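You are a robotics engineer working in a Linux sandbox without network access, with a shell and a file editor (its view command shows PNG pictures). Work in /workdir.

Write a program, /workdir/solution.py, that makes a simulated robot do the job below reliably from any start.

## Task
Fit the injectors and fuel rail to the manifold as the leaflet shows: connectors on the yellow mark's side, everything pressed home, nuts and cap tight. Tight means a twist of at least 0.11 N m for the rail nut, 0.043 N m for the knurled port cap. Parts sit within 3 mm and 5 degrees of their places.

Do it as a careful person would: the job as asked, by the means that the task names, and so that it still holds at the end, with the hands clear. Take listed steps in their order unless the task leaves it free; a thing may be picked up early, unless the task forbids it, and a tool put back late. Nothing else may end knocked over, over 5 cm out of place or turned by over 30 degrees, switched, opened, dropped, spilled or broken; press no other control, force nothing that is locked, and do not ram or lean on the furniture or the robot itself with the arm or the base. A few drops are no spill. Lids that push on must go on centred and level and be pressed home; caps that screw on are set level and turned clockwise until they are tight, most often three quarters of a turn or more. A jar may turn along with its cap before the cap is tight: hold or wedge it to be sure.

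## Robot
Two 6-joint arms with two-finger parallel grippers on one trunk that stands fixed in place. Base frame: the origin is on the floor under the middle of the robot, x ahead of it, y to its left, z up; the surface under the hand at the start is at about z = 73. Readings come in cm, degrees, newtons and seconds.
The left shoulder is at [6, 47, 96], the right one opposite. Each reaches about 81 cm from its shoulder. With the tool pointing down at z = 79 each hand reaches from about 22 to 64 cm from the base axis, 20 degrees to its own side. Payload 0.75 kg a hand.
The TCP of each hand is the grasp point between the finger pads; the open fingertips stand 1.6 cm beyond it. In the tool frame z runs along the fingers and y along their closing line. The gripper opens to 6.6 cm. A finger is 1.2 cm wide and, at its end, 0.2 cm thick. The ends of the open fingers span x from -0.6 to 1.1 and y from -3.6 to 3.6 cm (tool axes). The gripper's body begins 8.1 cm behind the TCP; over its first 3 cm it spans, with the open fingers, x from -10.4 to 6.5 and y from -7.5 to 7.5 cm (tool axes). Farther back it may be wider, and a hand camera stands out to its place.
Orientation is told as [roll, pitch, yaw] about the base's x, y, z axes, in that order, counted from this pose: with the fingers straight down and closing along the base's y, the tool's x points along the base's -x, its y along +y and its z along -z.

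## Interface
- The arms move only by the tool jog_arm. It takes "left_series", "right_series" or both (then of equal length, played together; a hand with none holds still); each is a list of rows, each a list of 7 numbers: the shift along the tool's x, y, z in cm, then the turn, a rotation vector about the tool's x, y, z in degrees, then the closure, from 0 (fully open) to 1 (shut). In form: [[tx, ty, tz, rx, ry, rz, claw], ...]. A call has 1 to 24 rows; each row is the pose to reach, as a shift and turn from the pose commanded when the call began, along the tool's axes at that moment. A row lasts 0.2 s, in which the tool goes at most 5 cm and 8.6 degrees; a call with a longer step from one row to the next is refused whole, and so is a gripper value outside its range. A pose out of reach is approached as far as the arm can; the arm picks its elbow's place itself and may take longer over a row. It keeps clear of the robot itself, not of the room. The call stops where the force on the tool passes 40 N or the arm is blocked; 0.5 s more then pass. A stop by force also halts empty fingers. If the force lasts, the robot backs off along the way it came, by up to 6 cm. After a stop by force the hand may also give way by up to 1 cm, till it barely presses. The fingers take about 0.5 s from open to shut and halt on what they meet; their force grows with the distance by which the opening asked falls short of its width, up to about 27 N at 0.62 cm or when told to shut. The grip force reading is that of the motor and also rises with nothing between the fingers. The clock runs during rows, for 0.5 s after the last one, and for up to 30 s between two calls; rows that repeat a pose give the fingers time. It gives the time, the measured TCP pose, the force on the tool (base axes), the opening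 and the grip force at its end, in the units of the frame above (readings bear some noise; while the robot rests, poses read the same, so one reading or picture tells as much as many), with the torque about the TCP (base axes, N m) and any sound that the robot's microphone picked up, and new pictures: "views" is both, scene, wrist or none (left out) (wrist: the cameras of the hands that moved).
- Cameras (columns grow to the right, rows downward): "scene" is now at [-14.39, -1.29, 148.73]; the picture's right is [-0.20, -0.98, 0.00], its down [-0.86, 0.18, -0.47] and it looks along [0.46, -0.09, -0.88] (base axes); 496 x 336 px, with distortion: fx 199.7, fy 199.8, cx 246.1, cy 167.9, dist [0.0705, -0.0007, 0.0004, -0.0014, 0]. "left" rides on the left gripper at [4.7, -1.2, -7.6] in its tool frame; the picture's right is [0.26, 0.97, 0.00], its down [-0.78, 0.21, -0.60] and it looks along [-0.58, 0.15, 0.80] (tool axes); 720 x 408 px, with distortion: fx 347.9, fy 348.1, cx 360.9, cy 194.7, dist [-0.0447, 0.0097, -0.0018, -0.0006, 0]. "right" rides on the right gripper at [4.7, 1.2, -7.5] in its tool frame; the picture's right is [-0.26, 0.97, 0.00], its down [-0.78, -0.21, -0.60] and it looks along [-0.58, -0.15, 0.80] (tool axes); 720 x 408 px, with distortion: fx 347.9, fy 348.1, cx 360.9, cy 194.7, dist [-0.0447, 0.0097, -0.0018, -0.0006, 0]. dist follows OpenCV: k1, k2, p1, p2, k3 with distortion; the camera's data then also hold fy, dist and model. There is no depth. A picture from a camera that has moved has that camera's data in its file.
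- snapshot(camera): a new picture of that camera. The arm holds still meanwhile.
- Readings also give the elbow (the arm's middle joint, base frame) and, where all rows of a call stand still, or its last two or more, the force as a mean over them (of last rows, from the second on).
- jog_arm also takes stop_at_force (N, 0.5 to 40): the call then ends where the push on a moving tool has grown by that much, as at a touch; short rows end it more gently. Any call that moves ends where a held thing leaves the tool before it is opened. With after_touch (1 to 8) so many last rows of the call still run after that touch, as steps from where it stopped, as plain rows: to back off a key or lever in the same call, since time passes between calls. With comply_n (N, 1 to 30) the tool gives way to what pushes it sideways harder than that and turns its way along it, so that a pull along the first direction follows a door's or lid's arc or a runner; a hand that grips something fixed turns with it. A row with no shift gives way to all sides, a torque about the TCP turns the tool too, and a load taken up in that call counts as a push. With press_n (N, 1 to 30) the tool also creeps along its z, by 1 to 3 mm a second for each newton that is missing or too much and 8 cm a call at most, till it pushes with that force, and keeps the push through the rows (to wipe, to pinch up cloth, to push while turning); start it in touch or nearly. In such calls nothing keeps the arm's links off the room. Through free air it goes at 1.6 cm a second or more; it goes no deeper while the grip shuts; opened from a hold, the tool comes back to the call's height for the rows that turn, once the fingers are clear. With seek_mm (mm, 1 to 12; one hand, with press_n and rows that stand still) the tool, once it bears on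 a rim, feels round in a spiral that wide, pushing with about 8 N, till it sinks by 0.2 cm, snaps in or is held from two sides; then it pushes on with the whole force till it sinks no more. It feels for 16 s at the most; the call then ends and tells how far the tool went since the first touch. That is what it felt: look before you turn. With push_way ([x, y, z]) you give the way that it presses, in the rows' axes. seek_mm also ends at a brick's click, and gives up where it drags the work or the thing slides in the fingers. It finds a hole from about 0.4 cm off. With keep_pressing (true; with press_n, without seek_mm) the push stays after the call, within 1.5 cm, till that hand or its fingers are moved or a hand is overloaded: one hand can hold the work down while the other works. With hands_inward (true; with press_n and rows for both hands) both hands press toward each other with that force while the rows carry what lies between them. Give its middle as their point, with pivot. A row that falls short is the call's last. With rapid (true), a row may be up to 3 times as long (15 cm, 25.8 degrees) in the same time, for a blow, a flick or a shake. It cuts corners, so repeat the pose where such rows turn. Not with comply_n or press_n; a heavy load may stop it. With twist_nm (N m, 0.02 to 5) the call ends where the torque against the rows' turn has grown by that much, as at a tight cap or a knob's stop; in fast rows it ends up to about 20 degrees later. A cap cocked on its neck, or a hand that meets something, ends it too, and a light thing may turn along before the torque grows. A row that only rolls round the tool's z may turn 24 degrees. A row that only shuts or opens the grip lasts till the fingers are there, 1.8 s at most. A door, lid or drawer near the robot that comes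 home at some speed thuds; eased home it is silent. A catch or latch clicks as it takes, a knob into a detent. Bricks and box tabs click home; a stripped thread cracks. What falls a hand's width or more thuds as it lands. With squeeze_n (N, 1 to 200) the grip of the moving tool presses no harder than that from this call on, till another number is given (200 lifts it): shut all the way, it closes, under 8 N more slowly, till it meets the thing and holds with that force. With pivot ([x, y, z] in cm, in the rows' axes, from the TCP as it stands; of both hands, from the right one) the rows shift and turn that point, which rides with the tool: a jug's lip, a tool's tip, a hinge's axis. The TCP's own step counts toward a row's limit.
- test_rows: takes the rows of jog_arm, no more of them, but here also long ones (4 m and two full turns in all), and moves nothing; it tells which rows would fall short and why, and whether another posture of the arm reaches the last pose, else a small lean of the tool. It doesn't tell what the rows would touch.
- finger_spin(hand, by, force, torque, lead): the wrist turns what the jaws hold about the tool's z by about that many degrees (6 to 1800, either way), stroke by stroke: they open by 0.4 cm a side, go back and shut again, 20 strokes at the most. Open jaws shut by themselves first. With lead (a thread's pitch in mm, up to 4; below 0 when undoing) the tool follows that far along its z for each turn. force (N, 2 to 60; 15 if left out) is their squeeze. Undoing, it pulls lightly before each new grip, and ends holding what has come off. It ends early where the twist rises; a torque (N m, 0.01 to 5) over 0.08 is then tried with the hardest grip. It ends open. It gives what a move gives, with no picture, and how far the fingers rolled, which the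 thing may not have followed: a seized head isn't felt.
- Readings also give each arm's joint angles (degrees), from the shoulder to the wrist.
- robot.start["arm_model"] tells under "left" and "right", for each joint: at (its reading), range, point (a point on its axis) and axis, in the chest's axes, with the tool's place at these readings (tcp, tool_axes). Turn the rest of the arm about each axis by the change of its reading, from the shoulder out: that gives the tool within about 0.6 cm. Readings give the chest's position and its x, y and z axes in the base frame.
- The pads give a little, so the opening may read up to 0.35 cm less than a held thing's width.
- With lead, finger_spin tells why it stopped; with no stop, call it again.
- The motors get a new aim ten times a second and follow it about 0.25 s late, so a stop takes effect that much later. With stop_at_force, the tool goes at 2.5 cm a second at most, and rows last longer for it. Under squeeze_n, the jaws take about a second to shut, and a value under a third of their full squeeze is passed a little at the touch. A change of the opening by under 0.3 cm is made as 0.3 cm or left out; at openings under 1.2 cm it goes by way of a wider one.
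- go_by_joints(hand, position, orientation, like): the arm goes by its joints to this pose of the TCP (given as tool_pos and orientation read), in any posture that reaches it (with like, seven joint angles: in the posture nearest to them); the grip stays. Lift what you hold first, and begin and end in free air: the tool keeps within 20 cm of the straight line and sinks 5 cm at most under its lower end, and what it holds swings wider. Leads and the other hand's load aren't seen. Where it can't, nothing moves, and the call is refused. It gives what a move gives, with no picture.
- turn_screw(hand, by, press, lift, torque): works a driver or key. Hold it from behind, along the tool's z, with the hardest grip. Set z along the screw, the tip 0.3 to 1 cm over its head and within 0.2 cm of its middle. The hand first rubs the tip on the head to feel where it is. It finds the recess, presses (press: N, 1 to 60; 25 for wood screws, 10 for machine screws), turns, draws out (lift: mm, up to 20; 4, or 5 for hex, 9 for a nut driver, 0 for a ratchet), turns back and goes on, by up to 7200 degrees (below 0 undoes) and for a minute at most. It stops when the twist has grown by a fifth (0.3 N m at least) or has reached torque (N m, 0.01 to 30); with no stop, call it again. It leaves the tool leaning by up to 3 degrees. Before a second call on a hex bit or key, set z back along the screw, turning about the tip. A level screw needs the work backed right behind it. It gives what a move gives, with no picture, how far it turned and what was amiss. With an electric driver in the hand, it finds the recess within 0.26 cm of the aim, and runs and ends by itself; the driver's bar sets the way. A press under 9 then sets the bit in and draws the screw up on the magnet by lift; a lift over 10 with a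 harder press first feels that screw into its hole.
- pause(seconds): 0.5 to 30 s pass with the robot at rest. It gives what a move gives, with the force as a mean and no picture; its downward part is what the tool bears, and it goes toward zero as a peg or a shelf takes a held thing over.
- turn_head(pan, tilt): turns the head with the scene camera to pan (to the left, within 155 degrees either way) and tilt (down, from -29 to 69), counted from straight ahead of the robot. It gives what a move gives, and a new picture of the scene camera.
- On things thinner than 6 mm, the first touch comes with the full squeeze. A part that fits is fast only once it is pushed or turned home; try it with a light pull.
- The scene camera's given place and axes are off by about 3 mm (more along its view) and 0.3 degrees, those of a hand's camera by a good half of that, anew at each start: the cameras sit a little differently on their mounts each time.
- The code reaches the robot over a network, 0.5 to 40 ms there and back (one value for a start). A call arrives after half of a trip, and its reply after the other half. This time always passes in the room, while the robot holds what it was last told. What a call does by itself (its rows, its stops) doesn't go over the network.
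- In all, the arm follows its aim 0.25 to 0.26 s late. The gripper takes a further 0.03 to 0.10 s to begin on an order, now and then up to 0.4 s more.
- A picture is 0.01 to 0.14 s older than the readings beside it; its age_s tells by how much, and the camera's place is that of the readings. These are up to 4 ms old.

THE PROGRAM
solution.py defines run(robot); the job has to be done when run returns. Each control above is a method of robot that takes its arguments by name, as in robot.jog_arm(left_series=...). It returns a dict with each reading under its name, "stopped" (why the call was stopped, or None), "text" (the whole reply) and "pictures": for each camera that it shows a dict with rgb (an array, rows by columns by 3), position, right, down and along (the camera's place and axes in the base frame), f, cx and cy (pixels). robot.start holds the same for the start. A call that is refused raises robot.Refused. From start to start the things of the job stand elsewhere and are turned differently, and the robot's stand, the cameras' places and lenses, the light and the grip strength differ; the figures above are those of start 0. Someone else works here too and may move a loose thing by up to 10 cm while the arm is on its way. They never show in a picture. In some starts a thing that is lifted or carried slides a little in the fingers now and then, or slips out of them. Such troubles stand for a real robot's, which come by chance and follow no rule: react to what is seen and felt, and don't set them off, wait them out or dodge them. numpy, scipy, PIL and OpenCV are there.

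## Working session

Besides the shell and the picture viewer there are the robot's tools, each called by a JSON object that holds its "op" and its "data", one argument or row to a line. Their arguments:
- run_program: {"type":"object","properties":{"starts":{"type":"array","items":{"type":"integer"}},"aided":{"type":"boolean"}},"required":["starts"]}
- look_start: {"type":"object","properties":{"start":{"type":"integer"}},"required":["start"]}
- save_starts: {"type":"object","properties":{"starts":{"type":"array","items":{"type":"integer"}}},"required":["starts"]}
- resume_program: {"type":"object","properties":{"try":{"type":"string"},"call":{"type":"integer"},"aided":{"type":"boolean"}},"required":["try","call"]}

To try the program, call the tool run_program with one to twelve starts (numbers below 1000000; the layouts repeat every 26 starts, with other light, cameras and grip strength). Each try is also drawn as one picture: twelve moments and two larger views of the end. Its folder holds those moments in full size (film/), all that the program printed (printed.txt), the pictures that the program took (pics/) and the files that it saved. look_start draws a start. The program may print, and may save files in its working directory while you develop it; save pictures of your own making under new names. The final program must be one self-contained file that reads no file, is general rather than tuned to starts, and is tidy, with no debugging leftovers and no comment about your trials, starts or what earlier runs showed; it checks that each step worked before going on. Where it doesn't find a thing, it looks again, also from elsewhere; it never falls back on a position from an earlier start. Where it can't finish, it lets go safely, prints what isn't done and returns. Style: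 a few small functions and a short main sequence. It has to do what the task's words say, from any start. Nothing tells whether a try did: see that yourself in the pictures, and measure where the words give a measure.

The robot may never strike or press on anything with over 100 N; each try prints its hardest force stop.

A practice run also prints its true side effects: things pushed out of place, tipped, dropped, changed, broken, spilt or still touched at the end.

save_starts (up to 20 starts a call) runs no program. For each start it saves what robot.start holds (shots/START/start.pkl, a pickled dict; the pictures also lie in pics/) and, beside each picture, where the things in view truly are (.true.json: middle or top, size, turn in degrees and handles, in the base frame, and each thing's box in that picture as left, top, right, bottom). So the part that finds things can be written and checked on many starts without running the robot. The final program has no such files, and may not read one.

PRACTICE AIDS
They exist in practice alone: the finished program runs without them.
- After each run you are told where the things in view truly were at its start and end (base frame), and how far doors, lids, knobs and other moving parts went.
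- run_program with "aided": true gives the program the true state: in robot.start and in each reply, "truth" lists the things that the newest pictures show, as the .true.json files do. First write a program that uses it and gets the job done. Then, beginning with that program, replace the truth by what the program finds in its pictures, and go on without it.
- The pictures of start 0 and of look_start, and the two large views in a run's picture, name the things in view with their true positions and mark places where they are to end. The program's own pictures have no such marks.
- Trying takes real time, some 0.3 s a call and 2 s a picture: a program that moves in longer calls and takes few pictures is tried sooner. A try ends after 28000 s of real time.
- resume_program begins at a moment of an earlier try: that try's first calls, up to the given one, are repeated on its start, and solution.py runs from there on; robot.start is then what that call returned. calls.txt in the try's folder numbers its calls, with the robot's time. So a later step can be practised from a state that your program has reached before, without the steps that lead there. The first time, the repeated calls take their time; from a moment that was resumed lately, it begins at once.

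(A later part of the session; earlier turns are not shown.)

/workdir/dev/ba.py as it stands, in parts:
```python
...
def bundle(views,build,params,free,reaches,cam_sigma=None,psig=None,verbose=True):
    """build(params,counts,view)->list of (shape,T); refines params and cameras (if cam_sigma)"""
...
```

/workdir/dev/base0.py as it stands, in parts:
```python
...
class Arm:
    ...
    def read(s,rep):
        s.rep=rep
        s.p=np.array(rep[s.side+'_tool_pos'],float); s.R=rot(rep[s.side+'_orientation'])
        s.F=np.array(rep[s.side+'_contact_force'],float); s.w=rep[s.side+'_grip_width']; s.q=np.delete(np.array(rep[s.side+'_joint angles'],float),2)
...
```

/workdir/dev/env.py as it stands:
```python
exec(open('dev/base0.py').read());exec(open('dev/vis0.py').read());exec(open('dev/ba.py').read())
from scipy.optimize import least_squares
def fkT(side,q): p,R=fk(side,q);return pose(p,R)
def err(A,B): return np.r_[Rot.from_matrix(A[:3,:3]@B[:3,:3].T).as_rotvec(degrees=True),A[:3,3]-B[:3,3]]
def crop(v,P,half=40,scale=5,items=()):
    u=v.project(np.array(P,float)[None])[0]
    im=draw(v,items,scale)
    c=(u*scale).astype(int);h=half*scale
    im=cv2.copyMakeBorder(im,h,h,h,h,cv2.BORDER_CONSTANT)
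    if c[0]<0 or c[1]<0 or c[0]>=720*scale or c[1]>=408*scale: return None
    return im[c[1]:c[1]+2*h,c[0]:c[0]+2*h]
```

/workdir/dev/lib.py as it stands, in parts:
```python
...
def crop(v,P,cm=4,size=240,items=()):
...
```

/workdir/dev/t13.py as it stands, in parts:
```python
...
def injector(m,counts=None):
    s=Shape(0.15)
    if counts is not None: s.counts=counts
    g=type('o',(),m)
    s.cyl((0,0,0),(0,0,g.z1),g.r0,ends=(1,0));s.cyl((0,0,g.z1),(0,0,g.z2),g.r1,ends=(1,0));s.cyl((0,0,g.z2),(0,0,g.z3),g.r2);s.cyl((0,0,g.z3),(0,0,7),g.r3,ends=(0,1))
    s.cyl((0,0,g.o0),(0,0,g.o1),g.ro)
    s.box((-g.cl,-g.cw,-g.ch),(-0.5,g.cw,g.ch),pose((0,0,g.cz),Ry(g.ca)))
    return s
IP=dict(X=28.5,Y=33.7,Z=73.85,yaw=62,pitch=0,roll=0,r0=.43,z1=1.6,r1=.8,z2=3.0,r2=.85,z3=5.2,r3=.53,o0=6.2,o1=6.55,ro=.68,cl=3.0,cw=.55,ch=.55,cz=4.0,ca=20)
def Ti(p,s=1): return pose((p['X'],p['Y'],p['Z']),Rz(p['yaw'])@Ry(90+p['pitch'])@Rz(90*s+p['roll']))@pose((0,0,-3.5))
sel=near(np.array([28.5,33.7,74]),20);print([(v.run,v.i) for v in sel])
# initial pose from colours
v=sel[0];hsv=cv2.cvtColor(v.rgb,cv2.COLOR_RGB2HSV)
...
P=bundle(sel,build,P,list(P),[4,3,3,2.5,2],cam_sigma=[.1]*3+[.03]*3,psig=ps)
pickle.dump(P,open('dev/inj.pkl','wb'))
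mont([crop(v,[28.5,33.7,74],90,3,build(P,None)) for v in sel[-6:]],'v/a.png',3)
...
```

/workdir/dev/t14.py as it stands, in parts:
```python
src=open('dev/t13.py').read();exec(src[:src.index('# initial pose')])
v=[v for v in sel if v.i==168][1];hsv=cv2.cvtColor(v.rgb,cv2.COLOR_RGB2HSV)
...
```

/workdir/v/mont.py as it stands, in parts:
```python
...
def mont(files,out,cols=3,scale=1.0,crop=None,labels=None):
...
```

View /workdir/v/c.png

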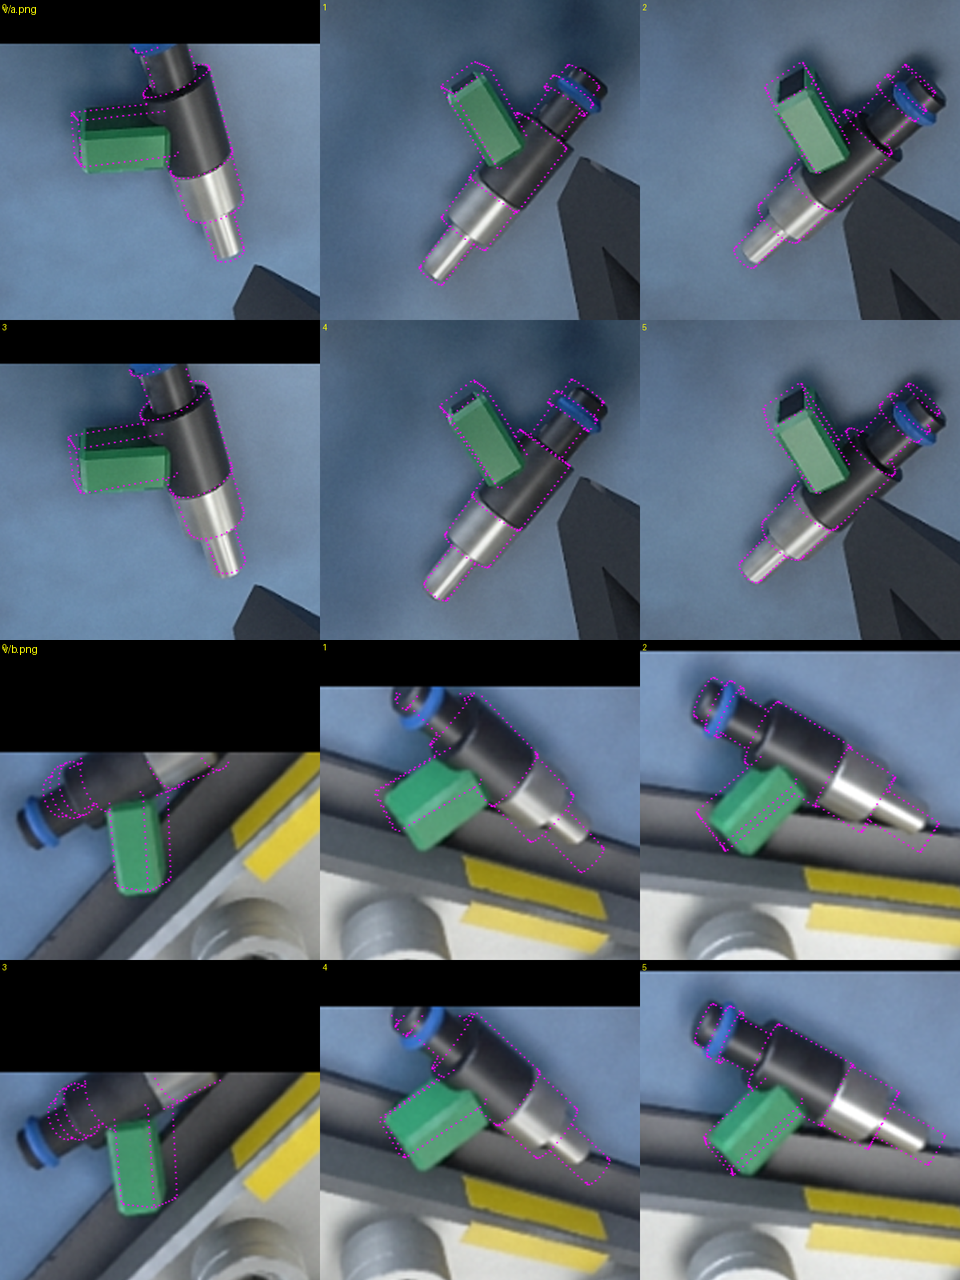

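```bash
cd /workdir && cat > dev/t21.py <<'E'
src=open('dev/t13.py').read();exec(src[:src.index('# initial pose')].replace("(-0.5,g.cw,g.ch)","(-g.c0,g.cw,g.ch)"))
IP.update(X=28.5,Y=33.7,Z=73.85,yaw=171.5,pitch=0,roll=-180,cw=.72,ch=.55,cl=2.8,c0=.3,z1=1.7,z2=3.1)
build=lambda p,cn:[(injector(p,cn and cn[0]),Ti(p))]
ps={**{k:.15 for k in IP},'X':1,'Y':1,'yaw':5,'pitch':3,'roll':10,'ca':5}
sel=[v for v in sel if v.i!=179]
P=bundle(sel,build,IP,['X','Y','Z','yaw'],[6,4,3],psig=ps)
P=bundle(sel,build,P,list(IP),[4,3,3,2.5,2,2,2],cam_sigma=[.2]*3+[.05]*3,psig=ps)
pickle.dump(P,open('dev/inj.pkl','wb'))
mont([crop(v,[28.5,33.7,74],90,3,build(P,None)) for v in sel[-4:]],'v/a.png',4)
E
python3 dev/t21.py
```

```text
[('006_start17', 166), ('006_start17', 167), ('006_start17', 168), ('006_start17', 169), ('006_start17', 179), ('006_start43', 166), ('006_start43', 167), ('006_start43', 168), ('006_start43', 169), ('006_start43', 179)]
6 0.267 
4 0.257 
3 0.226 {'X': 28.5, 'Y': 34.03, 'Z': 73.75, 'yaw': 171.38}
4 0.348 
3 0.35 
3 0.357 
2.5 0.361 
2 0.362 {'X': 28.59, 'Y': 34.11, 'Z': 73.72, 'yaw': 170.6, 'pitch': 0.54, 'roll': -186.46, 'r0': 0.41, 'z1': 1.76, 'r1': 0.72, 'z2': 3.11, 'r2': 0.72, 'z3': 5.29, 'r3': 0.45, 'o0': 6.2, 'o1': 6.57, 'ro': 0.64, 'cl': 2.91, 'cw': 0.66, 'ch': 0.5, 'cz': 4.05, 'ca': 18.48, 'c0': 0.33}
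2 0.362 {'X': 28.59, 'Y': 34.12, 'Z': 73.69, 'yaw': 170.61, 'pitch': 0.52, 'roll': -186.54, 'r0': 0.42, 'z1': 1.75, 'r1': 0.72, 'z2': 3.1, 'r2': 0.72, 'z3': 5.29, 'r3': 0.45, 'o0': 6.2, 'o1': 6.57, 'ro': 0.63, 'cl': 2.91, 'cw': 0.66, 'ch': 0.5, 'cz': 4.04, 'ca': 18.41, 'c0': 0.29}
2 0.364 {'X': 28.59, 'Y': 34.13, 'Z': 73.66, 'yaw': 170.58, 'pitch': 0.59, 'roll': -186.76, 'r0': 0.42, 'z1': 1.74, 'r1': 0.72, 'z2': 3.09, 'r2': 0.73, 'z3': 5.28, 'r3': 0.46, 'o0': 6.2, 'o1': 6.57, 'ro': 0.63, 'cl': 2.92, 'cw': 0.67, 'ch': 0.5, 'cz': 4.04, 'ca': 18.22, 'c0': 0.3}
```

View /workdir/v/a.png

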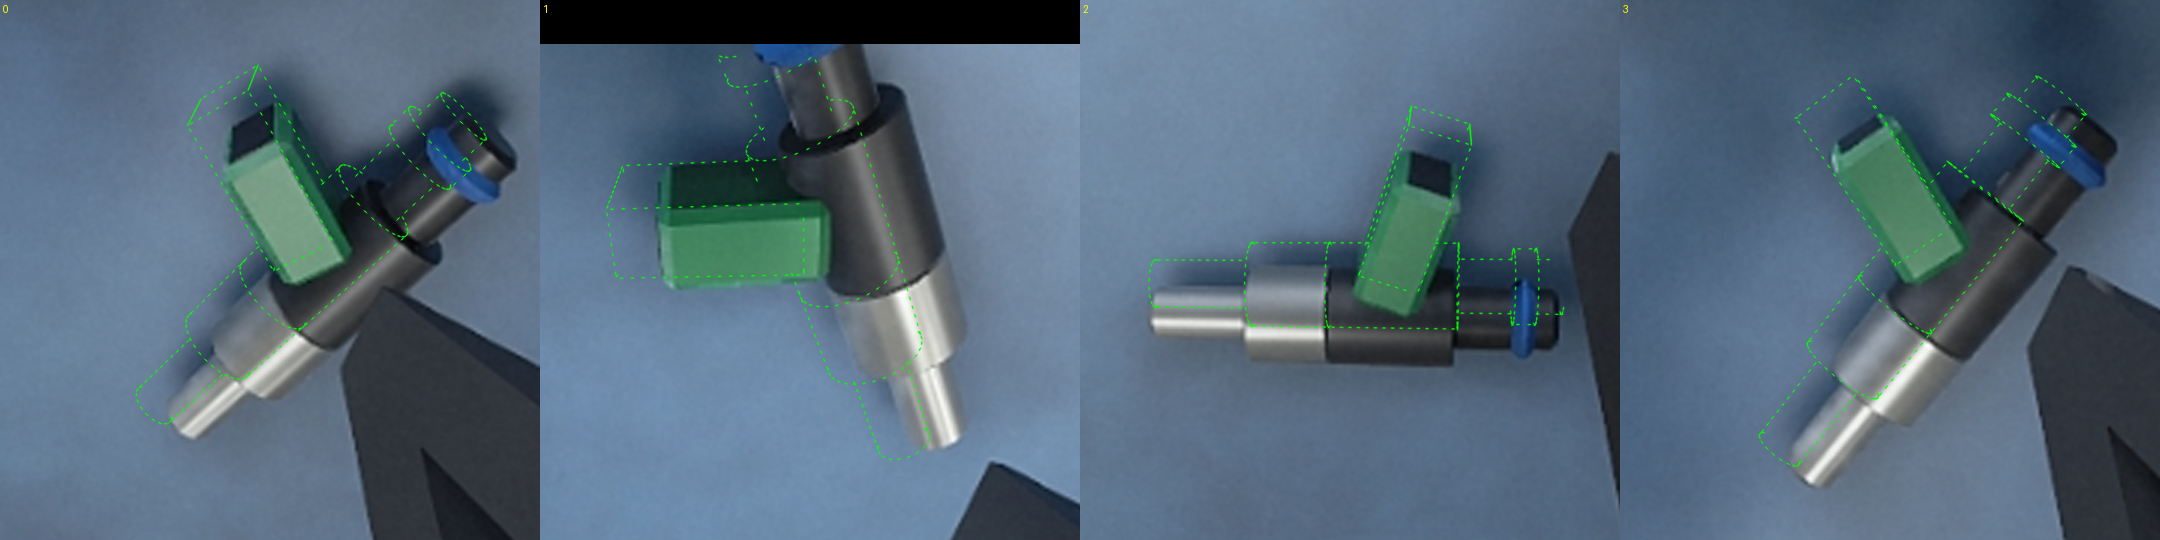

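```bash
cd /workdir && sed -i 's/X=28.5,Y=33.7,Z=73.85,yaw=171.5/X=28.62,Y=34.7,Z=73.85,yaw=172/' dev/t21.py && python3 dev/t21.py | tail -2
```

```text
2 0.595 {'X': 28.7, 'Y': 34.71, 'Z': 73.75, 'yaw': 170.72, 'pitch': -0.67, 'roll': -179.9, 'r0': 0.32, 'z1': 1.79, 'r1': 0.85, 'z2': 3.15, 'r2': 0.83, 'z3': 5.27, 'r3': 0.52, 'o0': 6.27, 'o1': 6.49, 'ro': 0.65, 'cl': 2.82, 'cw': 0.71, 'ch': 0.49, 'cz': 3.95, 'ca': 20.78, 'c0': 0.26}
2 0.595 {'X': 28.7, 'Y': 34.71, 'Z': 73.76, 'yaw': 170.71, 'pitch': -0.64, 'roll': -179.98, 'r0': 0.31, 'z1': 1.79, 'r1': 0.85, 'z2': 3.15, 'r2': 0.83, 'z3': 5.27, 'r3': 0.52, 'o0': 6.27, 'o1': 6.49, 'ro': 0.65, 'cl': 2.82, 'cw': 0.71, 'ch': 0.49, 'cz': 3.96, 'ca': 20.63, 'c0': 0.26}
```

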